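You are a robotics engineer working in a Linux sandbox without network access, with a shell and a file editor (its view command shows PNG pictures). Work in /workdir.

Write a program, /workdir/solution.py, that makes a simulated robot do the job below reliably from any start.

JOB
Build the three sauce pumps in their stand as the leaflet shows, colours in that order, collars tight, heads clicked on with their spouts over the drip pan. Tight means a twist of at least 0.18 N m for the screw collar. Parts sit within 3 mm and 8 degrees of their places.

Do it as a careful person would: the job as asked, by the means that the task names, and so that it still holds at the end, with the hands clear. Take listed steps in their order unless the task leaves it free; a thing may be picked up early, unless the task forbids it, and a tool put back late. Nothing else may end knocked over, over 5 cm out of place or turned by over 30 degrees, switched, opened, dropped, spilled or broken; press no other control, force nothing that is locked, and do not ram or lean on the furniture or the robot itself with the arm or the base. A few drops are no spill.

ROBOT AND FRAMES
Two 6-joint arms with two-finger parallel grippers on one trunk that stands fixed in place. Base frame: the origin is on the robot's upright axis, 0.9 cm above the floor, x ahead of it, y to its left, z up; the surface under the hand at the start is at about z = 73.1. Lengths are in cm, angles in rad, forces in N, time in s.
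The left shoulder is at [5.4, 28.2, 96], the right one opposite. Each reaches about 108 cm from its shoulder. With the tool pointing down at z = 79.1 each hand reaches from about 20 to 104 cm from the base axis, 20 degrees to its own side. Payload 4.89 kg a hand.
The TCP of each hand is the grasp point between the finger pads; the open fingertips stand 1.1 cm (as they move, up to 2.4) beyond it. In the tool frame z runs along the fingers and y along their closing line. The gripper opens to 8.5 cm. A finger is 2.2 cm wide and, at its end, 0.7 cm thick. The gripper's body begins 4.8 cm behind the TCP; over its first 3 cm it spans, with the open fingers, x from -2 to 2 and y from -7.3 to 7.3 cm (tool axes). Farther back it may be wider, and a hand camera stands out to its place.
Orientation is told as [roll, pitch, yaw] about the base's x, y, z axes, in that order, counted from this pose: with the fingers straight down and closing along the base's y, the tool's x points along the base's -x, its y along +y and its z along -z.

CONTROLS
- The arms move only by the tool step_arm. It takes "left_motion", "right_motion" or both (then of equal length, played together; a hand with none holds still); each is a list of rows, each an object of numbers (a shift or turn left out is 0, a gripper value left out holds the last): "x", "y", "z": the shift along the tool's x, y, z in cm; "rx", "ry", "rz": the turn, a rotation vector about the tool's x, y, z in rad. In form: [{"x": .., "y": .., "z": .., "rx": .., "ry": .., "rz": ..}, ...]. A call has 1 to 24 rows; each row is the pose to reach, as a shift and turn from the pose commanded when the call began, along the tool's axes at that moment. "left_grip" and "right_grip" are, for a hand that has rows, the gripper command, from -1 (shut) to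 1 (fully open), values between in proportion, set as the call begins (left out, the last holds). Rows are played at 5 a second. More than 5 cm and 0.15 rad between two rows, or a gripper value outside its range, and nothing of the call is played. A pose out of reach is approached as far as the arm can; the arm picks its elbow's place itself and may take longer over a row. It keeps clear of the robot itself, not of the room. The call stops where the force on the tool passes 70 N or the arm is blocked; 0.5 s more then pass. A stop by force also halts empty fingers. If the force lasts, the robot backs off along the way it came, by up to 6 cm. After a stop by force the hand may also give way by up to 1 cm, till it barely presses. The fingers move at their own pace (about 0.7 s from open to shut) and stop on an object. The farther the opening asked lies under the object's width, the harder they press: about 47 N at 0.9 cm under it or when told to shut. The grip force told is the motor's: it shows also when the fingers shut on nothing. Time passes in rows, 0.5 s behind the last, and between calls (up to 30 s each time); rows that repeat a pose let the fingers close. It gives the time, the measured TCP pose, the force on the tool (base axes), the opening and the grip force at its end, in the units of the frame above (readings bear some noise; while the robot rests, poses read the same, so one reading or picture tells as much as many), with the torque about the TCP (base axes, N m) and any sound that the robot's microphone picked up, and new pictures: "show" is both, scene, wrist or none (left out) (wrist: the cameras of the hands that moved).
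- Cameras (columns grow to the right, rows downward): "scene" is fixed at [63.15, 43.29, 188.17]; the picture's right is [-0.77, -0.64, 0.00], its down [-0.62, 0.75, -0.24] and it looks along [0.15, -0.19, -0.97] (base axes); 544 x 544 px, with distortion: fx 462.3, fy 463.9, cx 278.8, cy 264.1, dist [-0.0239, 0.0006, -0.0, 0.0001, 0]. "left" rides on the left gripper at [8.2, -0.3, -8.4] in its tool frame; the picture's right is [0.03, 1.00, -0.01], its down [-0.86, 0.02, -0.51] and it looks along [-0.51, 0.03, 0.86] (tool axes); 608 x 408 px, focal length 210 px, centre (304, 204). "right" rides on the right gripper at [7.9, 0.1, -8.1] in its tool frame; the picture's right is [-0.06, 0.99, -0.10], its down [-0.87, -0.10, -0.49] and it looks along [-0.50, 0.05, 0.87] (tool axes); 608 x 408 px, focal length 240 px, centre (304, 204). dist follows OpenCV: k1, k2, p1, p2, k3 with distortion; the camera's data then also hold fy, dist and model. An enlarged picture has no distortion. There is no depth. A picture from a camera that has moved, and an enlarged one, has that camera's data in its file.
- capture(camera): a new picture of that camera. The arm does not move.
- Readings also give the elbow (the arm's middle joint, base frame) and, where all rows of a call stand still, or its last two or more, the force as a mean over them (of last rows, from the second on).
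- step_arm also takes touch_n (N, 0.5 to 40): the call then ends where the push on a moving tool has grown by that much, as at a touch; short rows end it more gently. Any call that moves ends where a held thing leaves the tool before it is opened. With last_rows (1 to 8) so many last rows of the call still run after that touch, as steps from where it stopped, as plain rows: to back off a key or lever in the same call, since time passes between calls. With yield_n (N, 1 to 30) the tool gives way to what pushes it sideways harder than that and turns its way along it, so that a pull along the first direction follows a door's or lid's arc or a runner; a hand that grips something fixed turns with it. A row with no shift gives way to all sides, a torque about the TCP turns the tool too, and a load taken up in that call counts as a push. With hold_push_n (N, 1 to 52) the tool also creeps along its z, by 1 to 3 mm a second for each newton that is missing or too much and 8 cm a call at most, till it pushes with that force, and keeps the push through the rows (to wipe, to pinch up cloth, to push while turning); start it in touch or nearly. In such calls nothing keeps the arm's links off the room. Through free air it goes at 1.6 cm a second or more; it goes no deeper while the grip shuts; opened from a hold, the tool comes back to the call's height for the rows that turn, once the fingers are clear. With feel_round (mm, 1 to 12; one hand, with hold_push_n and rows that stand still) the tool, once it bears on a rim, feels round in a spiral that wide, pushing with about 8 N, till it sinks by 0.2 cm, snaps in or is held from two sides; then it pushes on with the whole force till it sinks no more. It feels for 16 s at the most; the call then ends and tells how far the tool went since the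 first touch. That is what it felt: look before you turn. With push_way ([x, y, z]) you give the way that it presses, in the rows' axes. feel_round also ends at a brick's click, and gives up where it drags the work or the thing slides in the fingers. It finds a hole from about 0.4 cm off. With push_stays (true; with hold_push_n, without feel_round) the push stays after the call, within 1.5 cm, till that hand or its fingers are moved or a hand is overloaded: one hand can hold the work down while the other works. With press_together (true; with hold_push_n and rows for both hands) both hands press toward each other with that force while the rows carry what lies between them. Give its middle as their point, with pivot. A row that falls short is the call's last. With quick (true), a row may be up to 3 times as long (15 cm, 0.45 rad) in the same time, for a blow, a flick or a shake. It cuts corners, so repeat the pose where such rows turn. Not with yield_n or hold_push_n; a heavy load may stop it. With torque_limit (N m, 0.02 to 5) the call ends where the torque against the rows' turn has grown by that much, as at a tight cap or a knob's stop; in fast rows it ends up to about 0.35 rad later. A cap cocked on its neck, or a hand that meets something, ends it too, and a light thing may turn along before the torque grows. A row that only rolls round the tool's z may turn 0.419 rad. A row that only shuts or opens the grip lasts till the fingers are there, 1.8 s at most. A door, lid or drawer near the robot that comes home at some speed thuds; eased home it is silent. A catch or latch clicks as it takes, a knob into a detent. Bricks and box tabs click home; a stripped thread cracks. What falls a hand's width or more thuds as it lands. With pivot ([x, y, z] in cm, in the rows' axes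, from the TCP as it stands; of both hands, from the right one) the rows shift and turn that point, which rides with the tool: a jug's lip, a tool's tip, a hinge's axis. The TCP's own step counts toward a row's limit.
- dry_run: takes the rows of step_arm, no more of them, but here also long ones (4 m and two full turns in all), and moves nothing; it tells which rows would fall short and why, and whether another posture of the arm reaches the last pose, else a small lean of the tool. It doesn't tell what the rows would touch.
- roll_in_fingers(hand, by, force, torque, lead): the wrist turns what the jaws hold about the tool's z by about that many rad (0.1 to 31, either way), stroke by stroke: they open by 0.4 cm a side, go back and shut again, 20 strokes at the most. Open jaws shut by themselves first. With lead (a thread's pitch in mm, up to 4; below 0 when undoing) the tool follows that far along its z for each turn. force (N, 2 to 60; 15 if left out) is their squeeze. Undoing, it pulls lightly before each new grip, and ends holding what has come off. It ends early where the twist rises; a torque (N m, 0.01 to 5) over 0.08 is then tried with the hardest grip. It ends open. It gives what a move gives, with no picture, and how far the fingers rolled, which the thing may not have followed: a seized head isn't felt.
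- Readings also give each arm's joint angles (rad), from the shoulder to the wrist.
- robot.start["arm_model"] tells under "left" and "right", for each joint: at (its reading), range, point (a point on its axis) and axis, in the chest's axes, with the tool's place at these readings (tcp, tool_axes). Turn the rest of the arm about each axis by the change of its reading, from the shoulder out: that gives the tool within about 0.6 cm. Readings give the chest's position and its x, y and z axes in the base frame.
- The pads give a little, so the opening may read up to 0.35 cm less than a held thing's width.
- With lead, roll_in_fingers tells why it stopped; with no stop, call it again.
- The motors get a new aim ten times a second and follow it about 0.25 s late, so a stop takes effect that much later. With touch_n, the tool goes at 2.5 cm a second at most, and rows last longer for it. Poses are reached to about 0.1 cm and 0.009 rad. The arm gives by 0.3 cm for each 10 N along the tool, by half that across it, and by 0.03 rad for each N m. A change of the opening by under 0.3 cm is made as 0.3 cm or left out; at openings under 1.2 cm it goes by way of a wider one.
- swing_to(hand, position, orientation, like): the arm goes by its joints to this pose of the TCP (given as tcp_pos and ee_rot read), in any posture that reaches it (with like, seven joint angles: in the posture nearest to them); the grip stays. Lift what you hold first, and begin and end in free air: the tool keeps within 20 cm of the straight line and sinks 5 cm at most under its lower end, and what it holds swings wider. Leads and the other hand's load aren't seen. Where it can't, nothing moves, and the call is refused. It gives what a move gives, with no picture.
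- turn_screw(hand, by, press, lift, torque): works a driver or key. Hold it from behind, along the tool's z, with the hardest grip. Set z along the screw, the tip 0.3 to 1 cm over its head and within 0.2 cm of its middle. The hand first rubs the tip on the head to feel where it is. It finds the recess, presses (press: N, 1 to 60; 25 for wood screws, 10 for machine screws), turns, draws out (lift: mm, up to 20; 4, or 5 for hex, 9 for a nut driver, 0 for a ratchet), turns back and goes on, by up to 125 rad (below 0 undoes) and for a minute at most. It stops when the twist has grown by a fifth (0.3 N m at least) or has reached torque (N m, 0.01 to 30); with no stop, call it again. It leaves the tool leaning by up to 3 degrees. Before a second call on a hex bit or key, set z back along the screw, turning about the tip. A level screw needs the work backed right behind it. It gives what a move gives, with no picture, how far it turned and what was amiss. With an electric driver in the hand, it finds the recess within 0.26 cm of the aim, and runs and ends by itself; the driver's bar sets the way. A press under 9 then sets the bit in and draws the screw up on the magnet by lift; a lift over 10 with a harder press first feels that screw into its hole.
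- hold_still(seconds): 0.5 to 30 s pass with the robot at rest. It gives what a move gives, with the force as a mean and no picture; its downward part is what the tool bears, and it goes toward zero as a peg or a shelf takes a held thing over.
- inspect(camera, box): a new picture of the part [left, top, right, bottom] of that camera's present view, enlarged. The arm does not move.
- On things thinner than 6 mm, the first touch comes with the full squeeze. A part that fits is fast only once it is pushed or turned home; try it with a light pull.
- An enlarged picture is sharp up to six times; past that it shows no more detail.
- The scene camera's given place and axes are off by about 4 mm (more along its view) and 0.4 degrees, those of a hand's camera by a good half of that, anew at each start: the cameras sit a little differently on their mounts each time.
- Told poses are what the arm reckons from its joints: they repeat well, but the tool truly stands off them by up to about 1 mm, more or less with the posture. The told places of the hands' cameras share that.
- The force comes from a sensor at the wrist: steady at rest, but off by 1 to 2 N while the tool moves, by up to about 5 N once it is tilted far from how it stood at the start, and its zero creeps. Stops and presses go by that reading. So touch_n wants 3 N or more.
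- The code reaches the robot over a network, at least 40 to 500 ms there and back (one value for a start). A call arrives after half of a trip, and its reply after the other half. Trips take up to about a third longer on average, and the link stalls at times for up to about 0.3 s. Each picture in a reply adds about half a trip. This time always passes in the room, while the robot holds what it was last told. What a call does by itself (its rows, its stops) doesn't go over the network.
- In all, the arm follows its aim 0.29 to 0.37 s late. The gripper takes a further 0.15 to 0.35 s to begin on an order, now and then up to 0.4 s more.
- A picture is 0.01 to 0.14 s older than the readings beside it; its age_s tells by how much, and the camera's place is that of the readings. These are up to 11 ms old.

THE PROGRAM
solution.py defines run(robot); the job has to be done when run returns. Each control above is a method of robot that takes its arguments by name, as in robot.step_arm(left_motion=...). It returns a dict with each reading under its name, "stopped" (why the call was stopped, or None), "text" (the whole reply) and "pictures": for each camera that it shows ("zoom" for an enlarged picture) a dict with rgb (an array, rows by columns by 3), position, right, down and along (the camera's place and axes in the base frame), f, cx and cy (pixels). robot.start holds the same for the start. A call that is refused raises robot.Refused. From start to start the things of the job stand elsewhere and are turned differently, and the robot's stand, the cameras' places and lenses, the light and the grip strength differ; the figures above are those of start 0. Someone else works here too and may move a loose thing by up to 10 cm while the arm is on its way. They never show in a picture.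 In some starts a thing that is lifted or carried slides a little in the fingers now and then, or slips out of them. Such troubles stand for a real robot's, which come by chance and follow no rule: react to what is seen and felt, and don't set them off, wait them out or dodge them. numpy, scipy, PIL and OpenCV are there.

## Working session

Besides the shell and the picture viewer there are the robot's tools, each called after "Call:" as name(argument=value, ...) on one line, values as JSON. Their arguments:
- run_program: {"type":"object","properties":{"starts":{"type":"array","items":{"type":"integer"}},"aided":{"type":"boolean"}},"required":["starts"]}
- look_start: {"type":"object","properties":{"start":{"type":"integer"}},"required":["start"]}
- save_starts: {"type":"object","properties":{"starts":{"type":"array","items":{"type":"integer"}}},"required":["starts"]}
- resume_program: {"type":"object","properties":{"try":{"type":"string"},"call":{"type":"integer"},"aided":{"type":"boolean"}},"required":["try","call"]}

Start 0 reads:
clock: 0.0
left_tcp_pos: [63.56, 25.92, 105.76]
left_ee_rot: [0.0, 0.002, 0.002]
left_contact_force: [0.0, 0.0, 0.0]
left_ft_torque: [0.0, 0.0, 0.0]
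left_grip_width: 8.52
left_finger_force: 0.1
left_joint angles: [0.047, 0.232, 0.0, 1.527, 1.759, 1.571, 0.049]
left_elbow: [15.69, 40.81, 137.4]
right_tcp_pos: [58.47, -19.96, 106.38]
right_ee_rot: [0.0, 0.0, 0.0]
right_contact_force: [0.0, 0.0, 0.0]
right_ft_torque: [0.0, 0.0, 0.0]
right_grip_width: 8.52
right_finger_force: 0.0
right_joint angles: [0.161, 0.161, 0.0, 1.599, 1.759, 1.571, 0.161]
right_elbow: [12.59, -40.2, 138.01]
chest position: [-0.0, -0.01, 96.0]
chest axes: [[1.0, -0.0001, 0.0], [0.0001, 1.0, 0.0], [0.0, 0.0, 1.0]]
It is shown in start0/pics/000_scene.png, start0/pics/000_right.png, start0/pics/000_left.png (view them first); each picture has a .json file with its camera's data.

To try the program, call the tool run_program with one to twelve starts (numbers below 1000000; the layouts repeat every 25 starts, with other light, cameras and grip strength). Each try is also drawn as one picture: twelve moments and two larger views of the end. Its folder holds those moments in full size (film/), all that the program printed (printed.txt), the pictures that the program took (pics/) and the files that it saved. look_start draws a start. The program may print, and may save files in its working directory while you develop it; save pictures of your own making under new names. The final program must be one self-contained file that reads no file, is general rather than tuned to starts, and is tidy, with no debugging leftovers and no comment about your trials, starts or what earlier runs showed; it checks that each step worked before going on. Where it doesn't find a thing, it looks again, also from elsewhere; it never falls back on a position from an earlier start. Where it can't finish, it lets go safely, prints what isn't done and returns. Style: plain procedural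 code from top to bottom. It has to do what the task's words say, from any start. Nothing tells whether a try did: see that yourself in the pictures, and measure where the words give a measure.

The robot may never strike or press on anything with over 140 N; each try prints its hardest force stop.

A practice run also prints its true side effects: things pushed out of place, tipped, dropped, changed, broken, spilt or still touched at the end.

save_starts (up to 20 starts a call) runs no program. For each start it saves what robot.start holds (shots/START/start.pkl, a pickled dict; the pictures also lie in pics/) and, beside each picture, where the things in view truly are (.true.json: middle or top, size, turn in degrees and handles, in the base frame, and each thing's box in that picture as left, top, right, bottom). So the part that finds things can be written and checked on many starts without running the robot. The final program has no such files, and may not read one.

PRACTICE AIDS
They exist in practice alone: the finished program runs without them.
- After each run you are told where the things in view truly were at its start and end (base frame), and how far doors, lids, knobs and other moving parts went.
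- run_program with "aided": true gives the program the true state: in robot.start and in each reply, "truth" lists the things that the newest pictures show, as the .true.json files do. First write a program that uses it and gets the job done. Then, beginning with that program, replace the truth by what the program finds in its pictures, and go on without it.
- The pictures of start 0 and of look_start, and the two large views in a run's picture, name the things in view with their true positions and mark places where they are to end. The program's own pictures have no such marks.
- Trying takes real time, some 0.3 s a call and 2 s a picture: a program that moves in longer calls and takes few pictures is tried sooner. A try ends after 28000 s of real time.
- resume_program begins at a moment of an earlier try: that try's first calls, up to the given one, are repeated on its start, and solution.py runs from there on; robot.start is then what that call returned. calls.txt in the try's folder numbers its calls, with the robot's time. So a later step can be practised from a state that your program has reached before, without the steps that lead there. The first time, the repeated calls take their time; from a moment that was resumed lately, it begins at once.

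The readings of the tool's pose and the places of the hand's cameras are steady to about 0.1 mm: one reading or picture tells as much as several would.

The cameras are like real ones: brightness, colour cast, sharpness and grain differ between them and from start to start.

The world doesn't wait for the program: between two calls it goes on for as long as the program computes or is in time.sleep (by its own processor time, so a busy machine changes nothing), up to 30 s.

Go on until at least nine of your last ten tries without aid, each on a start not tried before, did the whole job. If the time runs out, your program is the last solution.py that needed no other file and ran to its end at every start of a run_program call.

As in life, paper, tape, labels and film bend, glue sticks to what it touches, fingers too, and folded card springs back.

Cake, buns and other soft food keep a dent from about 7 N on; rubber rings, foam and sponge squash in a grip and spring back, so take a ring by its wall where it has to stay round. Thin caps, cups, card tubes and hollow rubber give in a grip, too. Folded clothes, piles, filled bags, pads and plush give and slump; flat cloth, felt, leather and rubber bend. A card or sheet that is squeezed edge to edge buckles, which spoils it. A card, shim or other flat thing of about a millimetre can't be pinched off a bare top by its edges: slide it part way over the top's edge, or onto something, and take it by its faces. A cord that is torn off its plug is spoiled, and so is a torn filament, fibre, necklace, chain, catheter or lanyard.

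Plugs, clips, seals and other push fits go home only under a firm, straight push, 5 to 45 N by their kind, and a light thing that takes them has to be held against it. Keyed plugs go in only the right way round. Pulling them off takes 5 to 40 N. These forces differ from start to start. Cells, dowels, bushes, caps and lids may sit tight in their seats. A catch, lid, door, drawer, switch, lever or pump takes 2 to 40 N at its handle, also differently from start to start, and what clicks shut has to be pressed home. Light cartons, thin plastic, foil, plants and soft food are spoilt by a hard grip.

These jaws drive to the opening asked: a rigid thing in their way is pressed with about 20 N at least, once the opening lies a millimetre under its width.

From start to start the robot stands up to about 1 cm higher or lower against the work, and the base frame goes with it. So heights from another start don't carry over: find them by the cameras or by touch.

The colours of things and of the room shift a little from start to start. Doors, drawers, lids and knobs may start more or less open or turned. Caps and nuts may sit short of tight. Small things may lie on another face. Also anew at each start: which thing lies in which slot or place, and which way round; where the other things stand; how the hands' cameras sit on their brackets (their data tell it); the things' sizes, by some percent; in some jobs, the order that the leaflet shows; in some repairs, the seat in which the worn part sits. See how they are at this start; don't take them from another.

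```bash
cd /workdir; ls -laR . | head -50; cat start0/pics/*.json; nproc; free -g
```

```text
.:
total 16
drwxr-xr-x  4 agent agent 4096 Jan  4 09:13 .
drwxr-xr-x 22 root  root  4096 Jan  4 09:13 ..
drwxr-xr-x  2 agent agent 4096 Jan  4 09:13 pics
drwxr-xr-x  3 agent agent 4096 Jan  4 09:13 start0

./pics:
total 8
drwxr-xr-x 2 agent agent 4096 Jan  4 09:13 .
drwxr-xr-x 4 agent agent 4096 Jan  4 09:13 ..

./start0:
total 12
drwxr-xr-x 3 agent agent 4096 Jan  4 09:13 .
drwxr-xr-x 4 agent agent 4096 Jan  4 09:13 ..
drwxr-xr-x 2 agent agent 4096 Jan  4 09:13 pics

./start0/pics:
total 1104
drwxr-xr-x 2 agent agent   4096 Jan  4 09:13 .
drwxr-xr-x 3 agent agent   4096 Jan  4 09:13 ..
-rw-r--r-- 1 agent agent    195 Jan  1  1970 000_left.json
-rw-r--r-- 1 agent agent 321778 Jan  1  1970 000_left.png
-rw-r--r-- 1 agent agent    196 Jan  1  1970 000_right.json
-rw-r--r-- 1 agent agent 314057 Jan  1  1970 000_right.png
-rw-r--r-- 1 agent agent    272 Jan  1  1970 000_scene.json
-rw-r--r-- 1 agent agent 470783 Jan  1  1970 000_scene.png
{"position": [55.35, 25.61, 114.17], "right": [-0.0361, 0.9993, 0.0096], "down": [0.8627, 0.0263, 0.505], "along": [0.5044, 0.0265, -0.8631], "f": 210.1, "cx": 304.0, "cy": 204.0, "age_s": 0.044}{"position": [50.57, -19.9, 114.51], "right": [0.0648, 0.9932, 0.0959], "down": [0.8657, -0.1037, 0.4897], "along": [0.4963, 0.0512, -0.8666], "f": 240.3, "cx": 304.0, "cy": 204.0, "age_s": 0.019}{"position": [63.15, 43.29, 188.17], "right": [-0.7718, -0.6359, 0.0], "down": [-0.617, 0.7489, -0.2417], "along": [0.1537, -0.1865, -0.9704], "f": 462.3, "cx": 278.8, "cy": 264.1, "fy": 463.9, "dist": [-0.0239, 0.0006, -0.0, 0.0001, 0], "model": "radial", "age_s": 0.059}2
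               total        used        free      shared  buff/cache   available
Mem:               3           0           3           0           0           3
Swap:              0           0           0
```

View /workdir/start0/pics/000_scene.png

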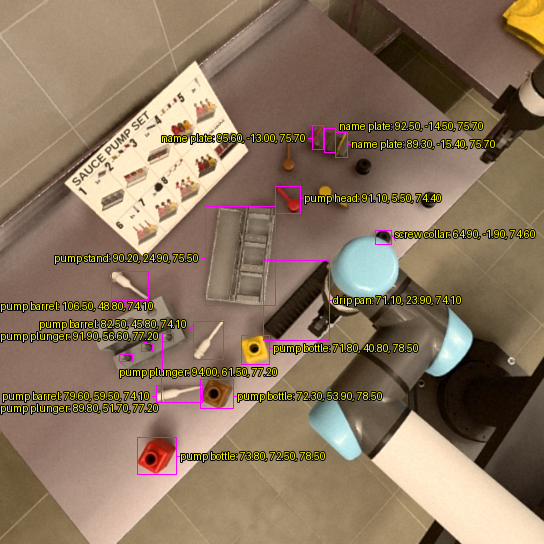

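View /workdir/start0/pics/000_right.png

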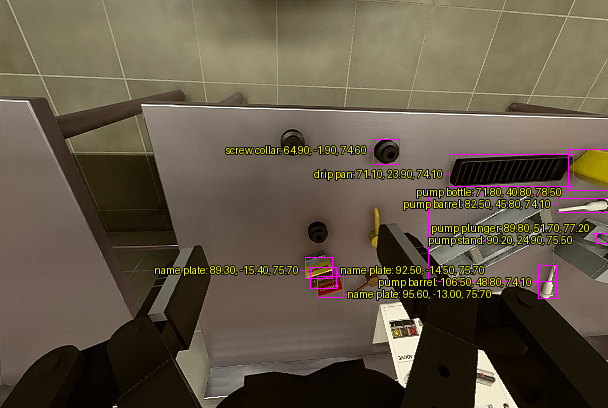

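View /workdir/start0/pics/000_left.png

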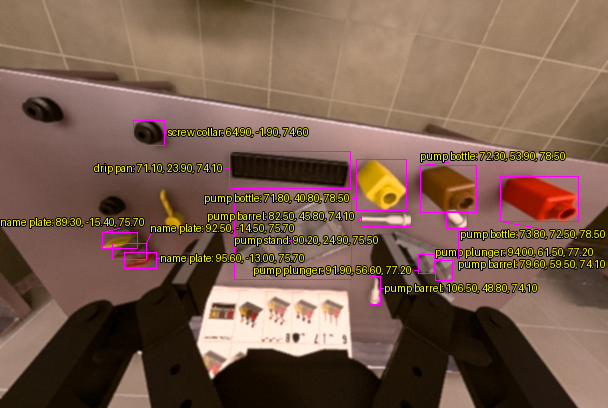

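Call:
save_starts(starts=[0,1,2,3,4,5,6,7,8,9,10,11,12])

```text
shots/0: start.pkl, pics/000_scene.true.json, pics/000_right.true.json, pics/000_left.true.json
shots/1: start.pkl, pics/000_scene.true.json, pics/000_right.true.json, pics/000_left.true.json
shots/2: start.pkl, pics/000_scene.true.json, pics/000_right.true.json, pics/000_left.true.json
shots/3: start.pkl, pics/000_scene.true.json, pics/000_right.true.json, pics/000_left.true.json
shots/4: start.pkl, pics/000_scene.true.json, pics/000_right.true.json, pics/000_left.true.json
shots/5: start.pkl, pics/000_scene.true.json, pics/000_right.true.json, pics/000_left.true.json
shots/6: start.pkl, pics/000_scene.true.json, pics/000_right.true.json, pics/000_left.true.json
shots/7: start.pkl, pics/000_scene.true.json, pics/000_right.true.json, pics/000_left.true.json
shots/8: start.pkl, pics/000_scene.true.json, pics/000_right.true.json, pics/000_left.true.json
shots/9: start.pkl, pics/000_scene.true.json, pics/000_right.true.json, pics/000_left.true.json
shots/10: start.pkl, pics/000_scene.true.json, pics/000_right.true.json, pics/000_left.true.json
shots/11: start.pkl, pics/000_scene.true.json, pics/000_right.true.json, pics/000_left.true.json
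shots/12: start.pkl, pics/000_scene.true.json, pics/000_right.true.json, pics/000_left.true.json
```

```bash
cd /workdir; ls -R shots | head -30; ls pics | head; python3 -c "
import pickle
d=pickle.load(open('shots/0/start.pkl','rb'))
for k,v in d.items():
    if k!='pictures': print(k,':',v)
for k,v in d['pictures'].items(): print(k,{a:(b if a!='rgb' else b.shape) for a,b in v.items()})
"; cat shots/0/pics/*scene*.true.json; python3 -c "import cv2,scipy,numpy,sys;print(cv2.__version__,scipy.__version__,numpy.__version__,sys.version)"; pip list 2>/dev/null
```

```text
shots:
0
1
10
11
12
2
3
4
5
6
7
8
9

shots/0:
pics
start.pkl

shots/0/pics:
000_left.json
000_left.png
000_left.true.json
000_right.json
000_right.png
000_right.true.json
000_scene.json
000_scene.png
000_scene.true.json

stopped : None
text : clock: 0.0
left_tcp_pos: [63.56, 25.92, 105.76]
left_ee_rot: [0.0, 0.002, 0.002]
left_contact_force: [0.0, 0.0, 0.0]
left_ft_torque: [0.0, 0.0, 0.0]
left_grip_width: 8.52
left_finger_force: 0.1
left_joint angles: [0.047, 0.232, 0.0, 1.527, 1.759, 1.571, 0.049]
left_elbow: [15.69, 40.81, 137.4]
right_tcp_pos: [58.47, -19.96, 106.38]
right_ee_rot: [0.0, 0.0, 0.0]
right_contact_force: [0.0, 0.0, 0.0]
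right_ft_torque: [0.0, 0.0, 0.0]
right_grip_width: 8.52
right_finger_force: 0.0
right_joint angles: [0.161, 0.161, 0.0, 1.599, 1.759, 1.571, 0.161]
right_elbow: [12.59, -40.2, 138.01]
chest position: [-0.0, -0.01, 96.0]
chest axes: [[1.0, -0.0001, 0.0], [0.0001, 1.0, 0.0], [0.0, 0.0, 1.0]]
clock : 0.0
left_tcp_pos : [63.56, 25.92, 105.76]
left_ee_rot : [0.0, 0.002, 0.002]
left_contact_force : [0.0, 0.0, 0.0]
left_ft_torque : [0.0, 0.0, 0.0]
left_grip_width : 8.52
left_finger_force : 0.1
left_joint angles : [0.047, 0.232, 0.0, 1.527, 1.759, 1.571, 0.049]
left_elbow : [15.69, 40.81, 137.4]
right_tcp_pos : [58.47, -19.96, 106.38]
right_ee_rot : [0.0, 0.0, 0.0]
right_contact_force : [0.0, 0.0, 0.0]
right_ft_torque : [0.0, 0.0, 0.0]
right_grip_width : 8.52
right_finger_force : 0.0
right_joint angles : [0.161, 0.161, 0.0, 1.599, 1.759, 1.571, 0.161]
right_elbow : [12.59, -40.2, 138.01]
chest position : [-0.0, -0.01, 96.0]
chest axes : [[1.0, -0.0001, 0.0], [0.0001, 1.0, 0.0], [0.0, 0.0, 1.0]]
arm_model : {'left': {'at': [0.04625, 0.2323, 0.0, 1.52786, 1.75842, 1.57045, 0.04835], 'range': [[-2.96706, 2.96706], [-1.65806, 1.95477], [0.0, 0.0], [0.03491, 2.86234], [-1.15192, 4.76475], [-2.96706, 2.96706], [-3.05433, 3.05433]], 'point': [[6.0, 42.0, 0.0], [5.36, 28.21, 0.0], [5.36, 28.21, 0.0], [15.74, 40.85, 41.36], [54.2, 39.07, 33.98], [53.61, 26.38, 33.98], [63.58, 25.91, 23.96]], 'axis': [[0.0, 0.0, -1.0], [0.0463, 0.9989, 0.0], [0.0, 0.0, 0.0], [0.0463, 0.9989, 0.0], [-0.0463, -0.9989, 0.0], [0.9989, -0.0463, -0.0017], [0.0017, 0.0002, 1.0]], 'slides': [False, False, False, False, False, False, False], 'tcp': [63.56, 25.91, 9.76], 'tool_axes': [[-1.0, -0.002, 0.0017], [-0.002, 1.0, -0.0002], [-0.0017, -0.0002, -1.0]]}, 'right': {'at': [0.16005, 0.16074, 0.0, 1.59925, 1.75964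, 1.57115, 0.1604], 'range': [[-2.96706, 2.96706], [-1.65806, 1.95477], [0.0, 0.0], [0.03491, 2.86234], [-1.15192, 4.76475], [-2.96706, 2.96706], [-3.05433, 3.05433]], 'point': [[6.0, -42.0, 0.0], [3.8, -28.38, 0.0], [3.8, -28.38, 0.0], [12.6, -40.23, 41.95], [50.61, -34.09, 34.58], [48.58, -21.55, 34.58], [58.46, -19.96, 24.58]], 'axis': [[0.0, 0.0, 1.0], [-0.1594, 0.9872, 0.0], [0.0, 0.0, 0.0], [-0.1594, 0.9872, 0.0], [0.1594, -0.9872, 0.0], [-0.9872, -0.1594, 0.0002], [-0.0001, -0.0004, -1.0]], 'slides': [False, False, False, False, False, False, False], 'tcp': [58.45, -19.96, 10.38], 'tool_axes': [[-1.0, 0.0003, 0.0001], [0.0003, 1.0, -0.0004], [-0.0001, -0.0004, -1.0]]}}
scene {'position': array([ 63.15,  43.29, 188.17]), 'right': array([-0.7718, -0.6359,  0.    ]), 'down': array([-0.617 ,  0.7489, -0.2417]), 'along': array([ 0.1537, -0.1865, -0.9704]), 'f': 462.3, 'cx': 278.8, 'cy': 264.1, 'fy': 463.9, 'dist': array([-0.0239,  0.0006, -0.    ,  0.0001,  0.    ]), 'model': 'radial', 'age_s': 0.059, 'rgb': (544, 544, 3)}
right {'position': array([ 50.57, -19.9 , 114.51]), 'right': array([0.0648, 0.9932, 0.0959]), 'down': array([ 0.8657, -0.1037,  0.4897]), 'along': array([ 0.4963,  0.0512, -0.8666]), 'f': 240.3, 'cx': 304.0, 'cy': 204.0, 'age_s': 0.019, 'rgb': (408, 608, 3)}
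left {'position': array([ 55.35,  25.61, 114.17]), 'right': array([-0.0361,  0.9993,  0.0096]), 'down': array([0.8627, 0.0263, 0.505 ]), 'along': array([ 0.5044,  0.0265, -0.8631]), 'f': 210.1, 'cx': 304.0, 'cy': 204.0, 'age_s': 0.044, 'rgb': (408, 608, 3)}
{"time_s": 0.0, "things": [{"name": "pump stand", "centre": [90.2, 24.9, 75.5], "size": [24.2, 14.7, 4.8], "yaw": 123.0, "tilt": 0, "foot_top_z": [73.1, 77.9], "box": [205, 206, 275, 305]}, {"name": "pump bottle", "centre": [73.8, 72.5, 78.5], "size": [5.2, 5.2, 10.7], "yaw": 102.0, "tilt": 0, "foot_top_z": [73.1, 83.8], "box": [137, 437, 176, 474]}, {"name": "pump barrel", "centre": [106.5, 48.8, 74.1], "size": [3.0, 3.0, 10.7], "yaw": 92.0, "tilt": 84, "foot_top_z": [71.5, 76.6], "box": [111, 271, 148, 300]}, {"name": "pump plunger", "centre": [94.0, 61.5, 77.2], "size": [1.4, 1.4, 7.2], "yaw": 73.0, "tilt": 0, "foot_top_z": [73.6, 80.8], "box": [119, 354, 132, 361]}, {"name": "name plate", "centre": [95.6, -13.0, 75.7], "size": [5.8, 0.3, 4.1], "yaw": -76.0, "tilt": 0, "foot_top_z": [73.7, 77.7], "box": [312, 125, 323, 149]}, {"name": "pump bottle", "centre": [72.3, 53.9, 78.5], "size": [5.2, 5.2, 10.7], "yaw": 16.0, "tilt": 0, "foot_top_z": [73.1, 83.8], "box": [200, 379, 233, 408]}, {"name": "pump barrel", "centre": [79.6, 59.5, 74.1], "size": [3.0, 3.0, 10.7], "yaw": 140.0, "tilt": 84, "foot_top_z": [71.5, 76.6], "box": [156, 385, 202, 402]}, {"name": "pump plunger", "centre": [91.9, 56.6, 77.2], "size": [1.4, 1.4, 7.2], "yaw": 16.0, "tilt": 0, "foot_top_z": [73.6, 80.8], "box": [141, 343, 152, 351]}, {"name": "name plate", "centre": [92.5, -14.5, 75.7], "size": [5.8, 0.3, 4.1], "yaw": -75.0, "tilt": 0, "foot_top_z": [73.7, 77.7], "box": [324, 128, 335, 152]}, {"name": "pump bottle", "centre": [71.8, 40.8, 78.5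], "size": [5.2, 5.2, 10.7], "yaw": -34.0, "tilt": 0, "foot_top_z": [73.1, 83.8], "box": [241, 335, 269, 364]}, {"name": "pump barrel", "centre": [82.5, 45.8, 74.1], "size": [3.0, 3.0, 10.7], "yaw": -178.0, "tilt": 84, "foot_top_z": [71.5, 76.6], "box": [193, 321, 223, 359]}, {"name": "pump plunger", "centre": [89.8, 51.7, 77.2], "size": [1.4, 1.4, 7.2], "yaw": 37.0, "tilt": 0, "foot_top_z": [73.6, 80.8], "box": [162, 333, 173, 341]}, {"name": "name plate", "centre": [89.3, -15.4, 75.7], "size": [5.8, 0.3, 4.1], "yaw": -75.0, "tilt": 0, "foot_top_z": [73.7, 77.7], "box": [335, 132, 347, 157]}, {"name": "drip pan", "centre": [71.1, 23.9, 74.1], "size": [23.1, 5.1, 1.9], "yaw": -93.0, "tilt": 0, "foot_top_z": [73.1, 75.0], "box": [263, 260, 329, 340]}, {"name": "screw collar", "centre": [64.9, -1.9, 74.6], "size": [4.1, 4.1, 3.0], "yaw": -111.0, "tilt": 0, "foot_top_z": [73.1, 76.1], "box": [375, 230, 391, 244]}, {"name": "pump head", "centre": [91.1, 5.5, 74.4], "size": [3.1, 9.0, 2.6], "yaw": 80.0, "tilt": 0, "foot_top_z": [73.1, 75.7], "box": [275, 186, 300, 213]}]}4.12.0 1.16.1 2.3.5 3.13.15 (main, Aug  5 2026, 12:25:43) [GCC 15.3.0]
```

View /workdir/tmp/m0.png

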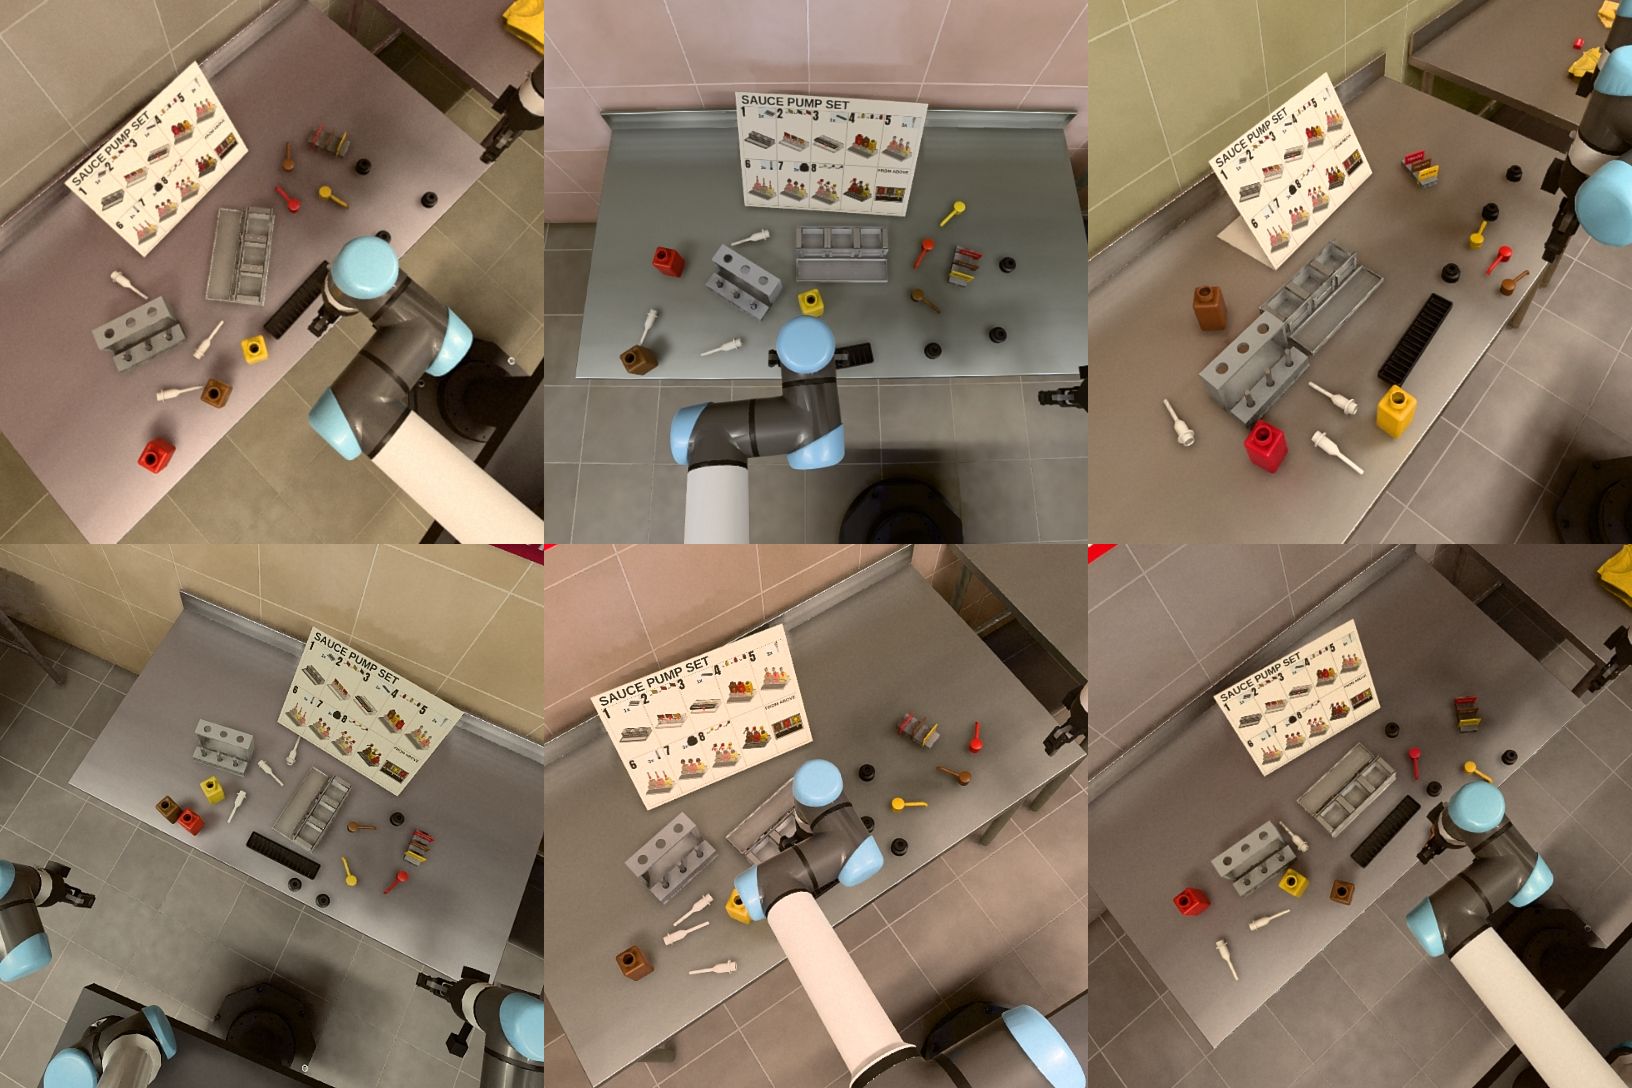

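View /workdir/tmp/m1.png

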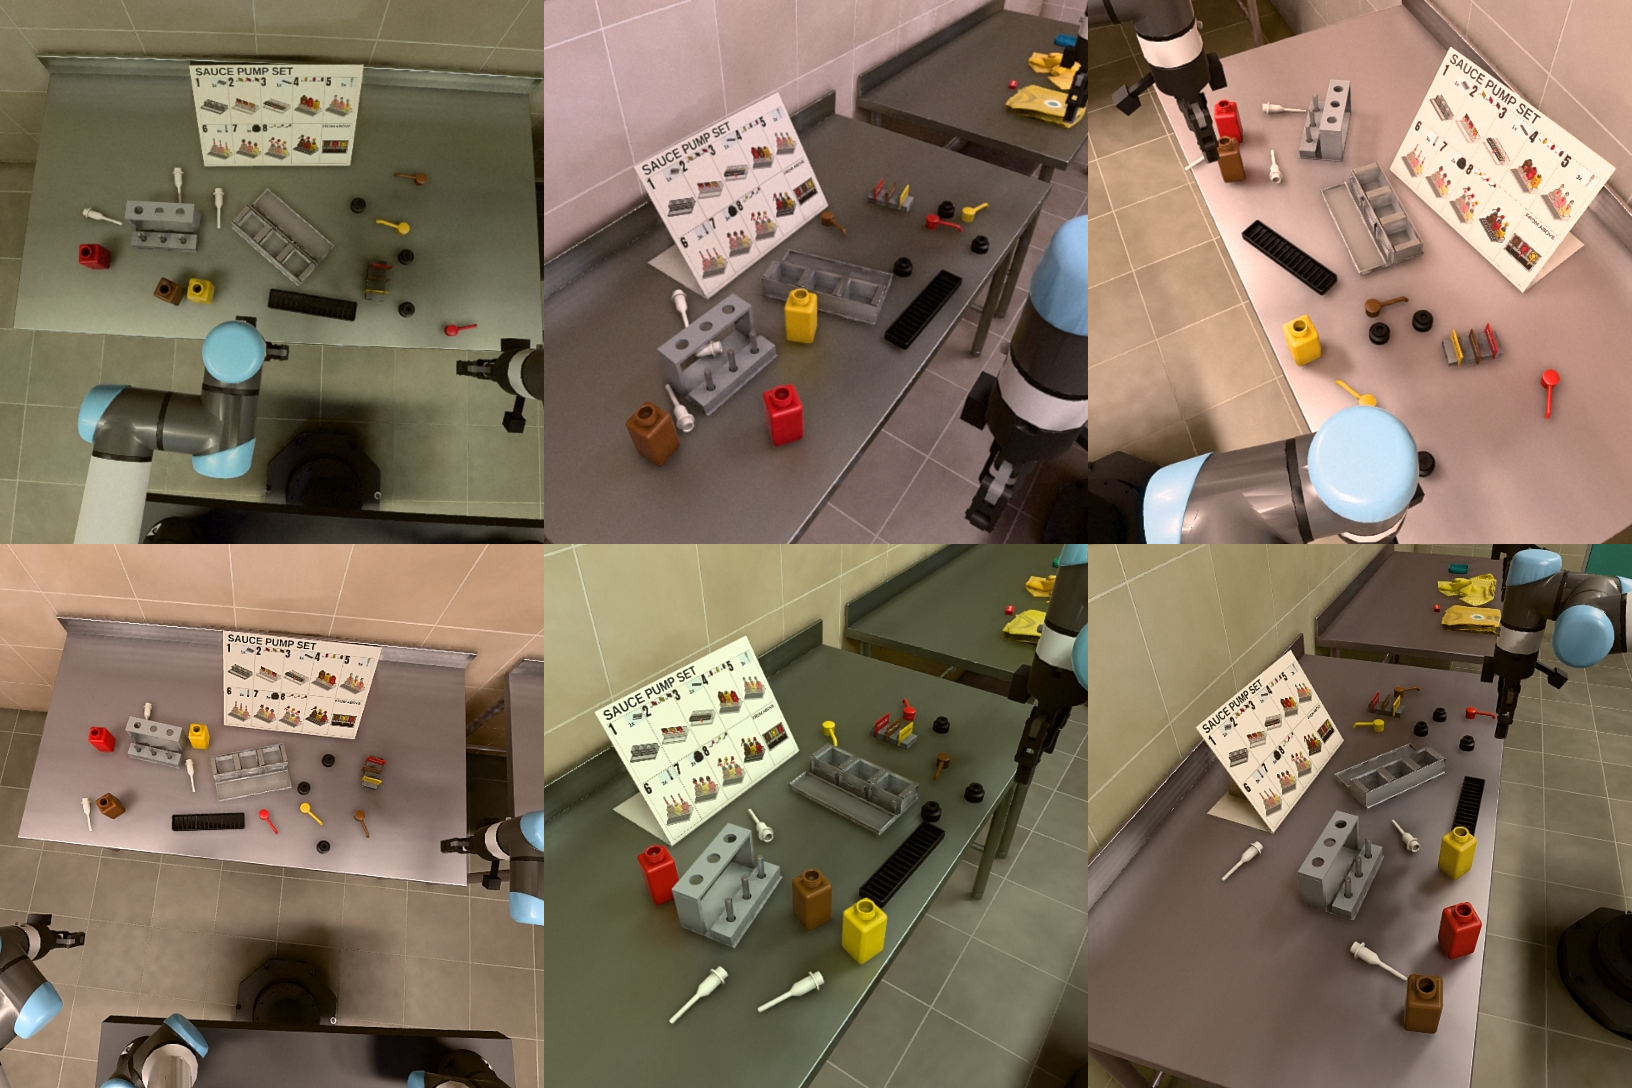

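```bash
cd /workdir; cat > solution.py <<'EOF'
import pickle, numpy as np
def run(robot):
    print([m for m in dir(robot) if not m.startswith('_')])
    print(robot.start.get('truth'))
    out=[]
    for box in ([180,80,400,230],[190,100,250,160],[225,100,285,160],[260,100,320,160],[295,105,355,165],[330,105,390,165],
                [190,155,250,215],[225,155,285,215],[260,155,320,215],[295,160,355,220],[320,160,380,220],
                [240,200,350,310],[150,235,250,335],[360,190,480,320]):
        r=robot.inspect(camera='scene',box=box)
        print(r['text']); print({k:(v if k!='rgb' else v.shape) for k,v in r['pictures']['zoom'].items()})
        print(r.keys())
    print(r.get('truth'))
EOF
```

```text
(no output)
```

Call:
run_program(starts=[1], aided=true)

```text
start 1: the program ran to its end; ended at 2 s after 14 calls; force stops 0; side effects: none; picture: runs/002_start1/film.png
truly, at the start (base frame, cm): pump stand middle [91.8, 26.1, 75.5], turned -90.0 degrees; pump bottle middle [88.6, 71.6, 78.5], turned -11.0 degrees; pump barrel middle [71.5, 77.1, 74.1], turned 67.0 degrees; pump plunger middle [83.0, 58.1, 77.2], turned 122.0 degrees; name plate middle [91.5, -8.4, 75.7], turned -107.0 degrees; pump bottle middle [63.2, 76.6, 78.5], turned 34.0 degrees; pump barrel middle [96.5, 51.1, 74.1], turned 18.0 degrees; pump plunger middle [80.1, 53.6, 77.2], turned -144.0 degrees; name plate middle [88.3, -7.3, 75.7], turned -107.0 degrees; pump bottle middle [77.4, 34.3, 78.5], turned -161.0 degrees; pump barrel middle [66.8, 57.3, 74.1], turned 20.0 degrees; pump plunger middle [77.3, 49.0, 77.2], turned -170.0 degrees; name plate middle [85.3, -5.3, 75.7], turned -107.0 degrees; drip pan middle [63.7, 30.3, 74.1], turned 100.0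 degrees; screw collar middle [70.0, -14.3, 74.6], turned -81.0 degrees; pump head middle [91.9, 4.2, 74.4], turned -121.0 degrees
truly, at the end (base frame, cm): pump stand middle [91.8, 26.1, 75.5], turned -90.0 degrees; pump bottle middle [88.6, 71.6, 78.5], turned -11.0 degrees; pump barrel middle [71.5, 77.1, 74.1], turned 67.0 degrees; pump plunger middle [83.0, 58.1, 77.2], turned 122.0 degrees; name plate middle [91.5, -8.4, 75.7], turned -107.0 degrees; pump bottle middle [63.2, 76.6, 78.5], turned 34.0 degrees; pump barrel middle [96.5, 51.1, 74.1], turned 18.0 degrees; pump plunger middle [80.1, 53.6, 77.2], turned -144.0 degrees; name plate middle [88.3, -7.3, 75.7], turned -107.0 degrees; pump bottle middle [77.4, 34.3, 78.5], turned -161.0 degrees; pump barrel middle [66.8, 57.3, 74.1], turned 20.0 degrees; pump plunger middle [77.3, 49.0, 77.2], turned -170.0 degrees; name plate middle [85.3, -5.3, 75.7], turned -107.0 degrees; drip pan middle [63.7, 30.3, 74.1], turned 100.0 degrees; screw collar middle [70.0, -14.3, 74.6], turned -81.0 degrees; pump head middle [91.9, 4.2, 74.4], turned -121.0 degrees
n
{'position': array([ 53.29,  32.72, 186.87]), 'right': array([-0.0056, -1.    ,  0.    ]), 'down': array([-0.9588,  0.0053, -0.2841]), 'along': array([ 0.2841, -0.0016, -0.9588]), 'f': 1797.4, 'cx': -335.9, 'cy': 338.2, 'age_s': 0.086, 'rgb': (544, 544, 3)}
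dict_keys(['stopped', 'text', '4.11 times; it has an f, cx and cy of its own', 'truth', 'pictures'])
[{'name': 'pump stand', 'centre': [91.8, 26.1, 75.5], 'size': [24.3, 14.8, 4.9], 'yaw': -90.0, 'tilt': 0, 'foot_top_z': [73.1, 78.0]}, {'name': 'pump bottle', 'centre': [88.6, 71.6, 78.5], 'size': [5.2, 5.2, 10.8], 'yaw': -11.0, 'tilt': 0, 'foot_top_z': [73.1, 83.9]}, {'name': 'pump barrel', 'centre': [71.5, 77.1, 74.1], 'size': [3.1, 3.1, 10.8], 'yaw': 67.0, 'tilt': 84, 'foot_top_z': [71.5, 76.6]}, {'name': 'pump plunger', 'centre': [83.0, 58.1, 77.2], 'size': [1.4, 1.4, 7.3], 'yaw': 122.0, 'tilt': 0, 'foot_top_z': [73.6, 80.9]}, {'name': 'name plate', 'centre': [91.5, -8.4, 75.7], 'size': [5.8, 0.3, 4.1], 'yaw': -107.0, 'tilt': 0, 'foot_top_z': [73.7, 77.8]}, {'name': 'pump bottle', 'centre': [63.2, 76.6, 78.5], 'size': [5.2, 5.2, 10.8], 'yaw': 34.0, 'tilt': 0, 'foot_top_z': [73.1, 83.9]}, {'name': 'pump barrel', 'centre': [96.5, 51.1, 74.1], 'size': [3.1, 3.1, 10.8], 'yaw': 18.0, 'tilt': 84, 'foot_top_z': [71.5, 76.6]}, {'name': 'pump plunger', 'centre': [80.1, 53.6, 77.2], 'size': [1.4, 1.4, 7.3], 'yaw': -144.0, 'tilt': 0, 'foot_top_z': [73.6, 80.9]}, {'name': 'name plate', 'centre': [88.3, -7.3, 75.7], 'size': [5.8, 0.3, 4.1], 'yaw': -107.0, 'tilt': 0, 'foot_top_z': [73.7, 77.8]}, {'name': 'pump bottle', 'centre': [77.4, 34.3, 78.5], 'size': [5.2, 5.2, 10.8], 'yaw': -161.0, 'tilt': 0, 'foot_top_z': [73.1, 83.9]}, {'name': 'pump barrel', 'centre': [66.8, 57.3, 74.1], 'size': [3.1, 3.1, 10.8], 'yaw': 20.0, 'tilt': 84, 'foot_top_z': [71.5, 76.6]}, {'name': 'pump plunger', 'centre': [77.3, 49.0, 77.2], 'size': [1.4, 1.4, 7.3], 'yaw': -170.0, 'tilt': 0, 'foot_top_z': [73.6, 80.9]}, {'name': 'name plate', 'centre': [85.3, -5.3, 75.7], 'size': [5.8, 0.3, 4.1], 'yaw': -107.0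, 'tilt': 0, 'foot_top_z': [73.7, 77.8]}, {'name': 'drip pan', 'centre': [63.7, 30.3, 74.1], 'size': [23.2, 5.1, 1.9], 'yaw': 100.0, 'tilt': 0, 'foot_top_z': [73.1, 75.0]}, {'name': 'screw collar', 'centre': [70.0, -14.3, 74.6], 'size': [4.1, 4.1, 3.0], 'yaw': -81.0, 'tilt': 0, 'foot_top_z': [73.1, 76.1]}, {'name': 'pump head', 'centre': [91.9, 4.2, 74.4], 'size': [3.1, 9.1, 2.6], 'yaw': -121.0, 'tilt': 0, 'foot_top_z': [73.1, 75.7]}]
```

```bash
cd /workdir; ls -R runs/002_start1; head -c 1500 runs/002_start1/printed.txt; cat runs/002_start1/calls.txt; python3 -c "
from PIL import Image
import glob,numpy as np
fs=sorted(glob.glob('runs/002_start1/pics/*zoom*.png'))
print(fs,[Image.open(f).size for f in fs])
"
```

```text
runs/002_start1:
calls.txt
film
film.png
pics
printed.txt
solution.py

runs/002_start1/film:
00_0s.png
01_0s.png
02_0s.png
03_0s.png
04_0s.png
05_0s.png
06_2s.png
07_2s.png
08_2s.png
09_2s.png
10_2s.png
11_2s.png

runs/002_start1/pics:
000_left.json
000_left.png
000_right.json
000_right.png
000_scene.json
000_scene.png
001_zoom.json
001_zoom.png
002_zoom.json
002_zoom.png
003_zoom.json
003_zoom.png
004_zoom.json
004_zoom.png
005_zoom.json
005_zoom.png
006_zoom.json
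006_zoom.png
007_zoom.json
007_zoom.png
008_zoom.json
008_zoom.png
009_zoom.json
009_zoom.png
010_zoom.json
010_zoom.png
011_zoom.json
011_zoom.png
012_zoom.json
012_zoom.png
013_zoom.json
013_zoom.png
014_zoom.json
014_zoom.png
['Refused', 'start']
[{'name': 'pump stand', 'centre': [91.8, 26.1, 75.5], 'size': [24.3, 14.8, 4.9], 'yaw': -90.0, 'tilt': 0, 'foot_top_z': [73.1, 78.0]}, {'name': 'pump bottle', 'centre': [88.6, 71.6, 78.5], 'size': [5.2, 5.2, 10.8], 'yaw': -11.0, 'tilt': 0, 'foot_top_z': [73.1, 83.9]}, {'name': 'pump barrel', 'centre': [71.5, 77.1, 74.1], 'size': [3.1, 3.1, 10.8], 'yaw': 67.0, 'tilt': 84, 'foot_top_z': [71.5, 76.6]}, {'name': 'pump plunger', 'centre': [83.0, 58.1, 77.2], 'size': [1.4, 1.4, 7.3], 'yaw': 122.0, 'tilt': 0, 'foot_top_z': [73.6, 80.9]}, {'name': 'name plate', 'centre': [91.5, -8.4, 75.7], 'size': [5.8, 0.3, 4.1], 'yaw': -107.0, 'tilt': 0, 'foot_top_z': [73.7, 77.8]}, {'name': 'pump bottle', 'centre': [63.2, 76.6, 78.5], 'size': [5.2, 5.2, 10.8], 'yaw': 34.0, 'tilt': 0, 'foot_top_z': [73.1, 83.9]}, {'name': 'pump barrel', 'centre': [96.5, 51.1, 74.1], 'size': [3.1, 3.1, 10.8], 'yaw': 18.0, 'tilt': 84, 'foot_top_z': [71.5, 76.6]}, {'name': 'pump plunger', 'centre': [80.1, 53.6, 77.2], 'size': [1.4, 1.4, 7.3], 'yaw': -144.0, 'tilt': 0, 'foot_top_z': [73.6, 80.9]}, {'name': 'name plate', 'centre': [88.3, -7.3, 75.7], 'size': [5.8, 0.3, 4.1], 'yaw': -107.0, 'tilt': 0, 'foot_top_z': [73.7, 77.8]}, {'name': 'pump bottle', 'centre': [77.4, 34.3, 78.5], 'size': [5.2, 5.2, 10.8], 'yaw': -161.0, 'tilt': 0, 'foot_top_z': [73.1, 83.9]}, {'name': 'pump barrel', 'centre': [66.8, 57.3, 74.1], 'size': [3.1, 3.1, 10.8], 'yaw': 20.0, 'tilt': 84, 'foot_top_z': [71.5, 76.6]}, {'nam1 0.1 s inspect
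2 0.2 s inspect
3 0.3 s inspect
4 0.7 s inspect
5 0.9 s inspect
6 1.0 s inspect
7 1.1 s inspect
8 1.3 s inspect
9 1.4 s inspect
10 1.6 s inspect
11 1.7 s inspect
12 1.9 s inspect
13 2.0 s inspect
14 2.2 s inspect
['runs/002_start1/pics/001_zoom.png', 'runs/002_start1/pics/002_zoom.png', 'runs/002_start1/pics/003_zoom.png', 'runs/002_start1/pics/004_zoom.png', 'runs/002_start1/pics/005_zoom.png', 'runs/002_start1/pics/006_zoom.png', 'runs/002_start1/pics/007_zoom.png', 'runs/002_start1/pics/008_zoom.png', 'runs/002_start1/pics/009_zoom.png', 'runs/002_start1/pics/010_zoom.png', 'runs/002_start1/pics/011_zoom.png', 'runs/002_start1/pics/012_zoom.png', 'runs/002_start1/pics/013_zoom.png', 'runs/002_start1/pics/014_zoom.png'] [(544, 544), (544, 544), (544, 544), (544, 544), (544, 544), (544, 544), (544, 544), (544, 544), (544, 544), (544, 544), (544, 544), (544, 544), (544, 544), (544, 544)]
```

View /workdir/runs/002_start1/film.png

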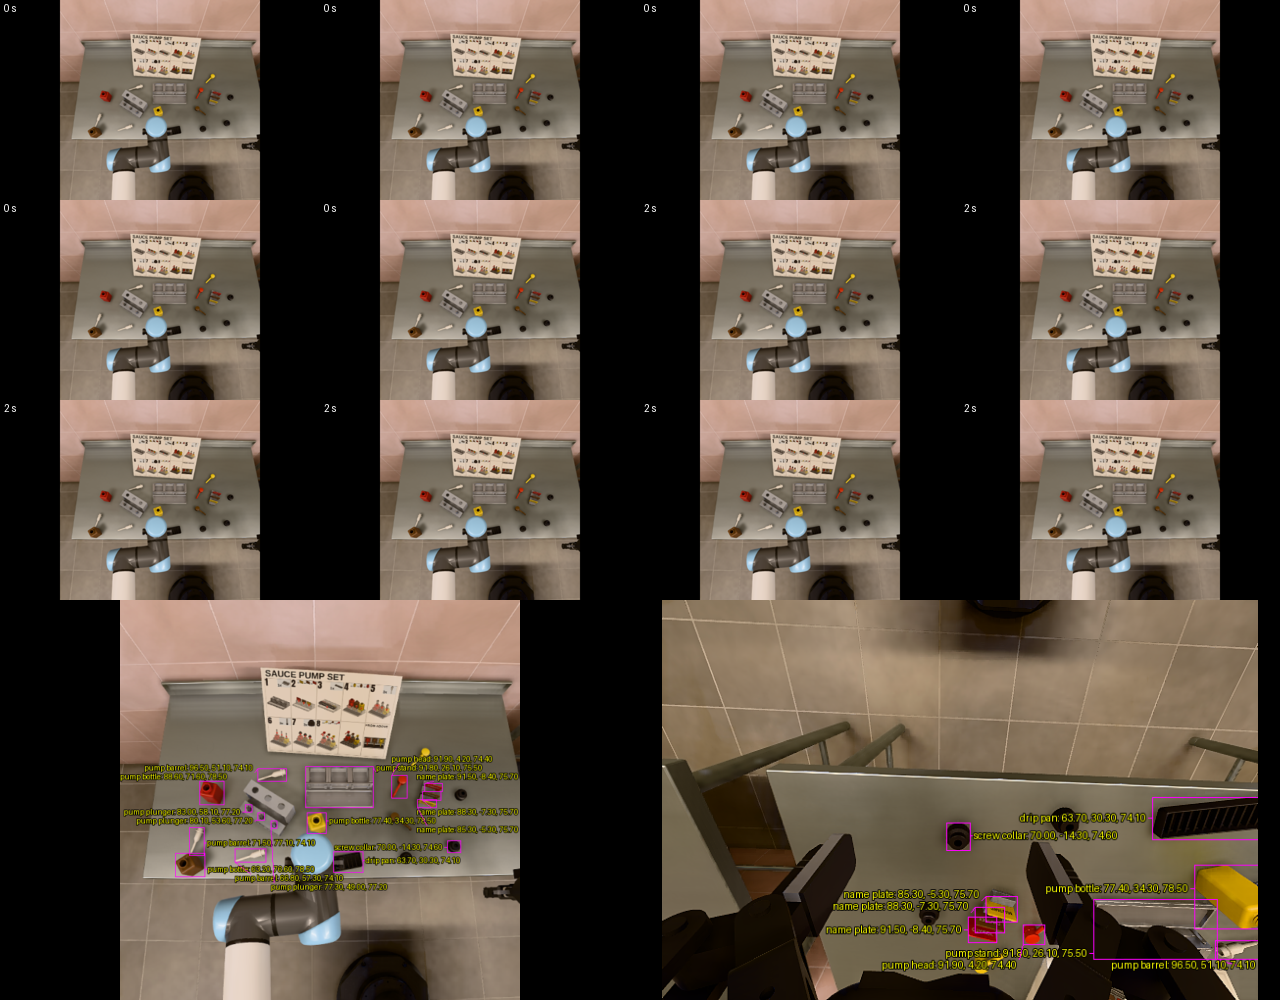

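```bash
cd /workdir; cat > mont.py <<'EOF'
import sys,numpy as np
from PIL import Image, ImageDraw
def mont(fs,out,cols=3,scale=1.0,label=True):
    ims=[Image.open(f).convert('RGB') if isinstance(f,str) else Image.fromarray(f) for f in fs]
    w=max(i.size[0] for i in ims);h=max(i.size[1] for i in ims)
    rows=(len(ims)+cols-1)//cols
    M=Image.new('RGB',(w*cols,h*rows))
    for k,i in enumerate(ims):
        if label and isinstance(fs[k],str): ImageDraw.Draw(i).text((3,3),fs[k].split('/')[-1],fill=(0,255,255))
        M.paste(i,((k%cols)*w,(k//cols)*h))
    if scale!=1: M=M.resize((int(M.size[0]*scale),int(M.size[1]*scale)),Image.LANCZOS)
    M.save(out)
if __name__=='__main__':
    mont(sys.argv[4:],sys.argv[1],int(sys.argv[2]),float(sys.argv[3]))
EOF
P=runs/002_start1/pics; python3 mont.py tmp/a.png 3 1 $P/00[1-6]_zoom.png;  python3 mont.py tmp/b.png 3 1 $P/00[7-9]_zoom.png $P/01[0-2]_zoom.png; python3 mont.py tmp/c.png 2 1 $P/01[34]_zoom.png
```

```text
(no output)
```

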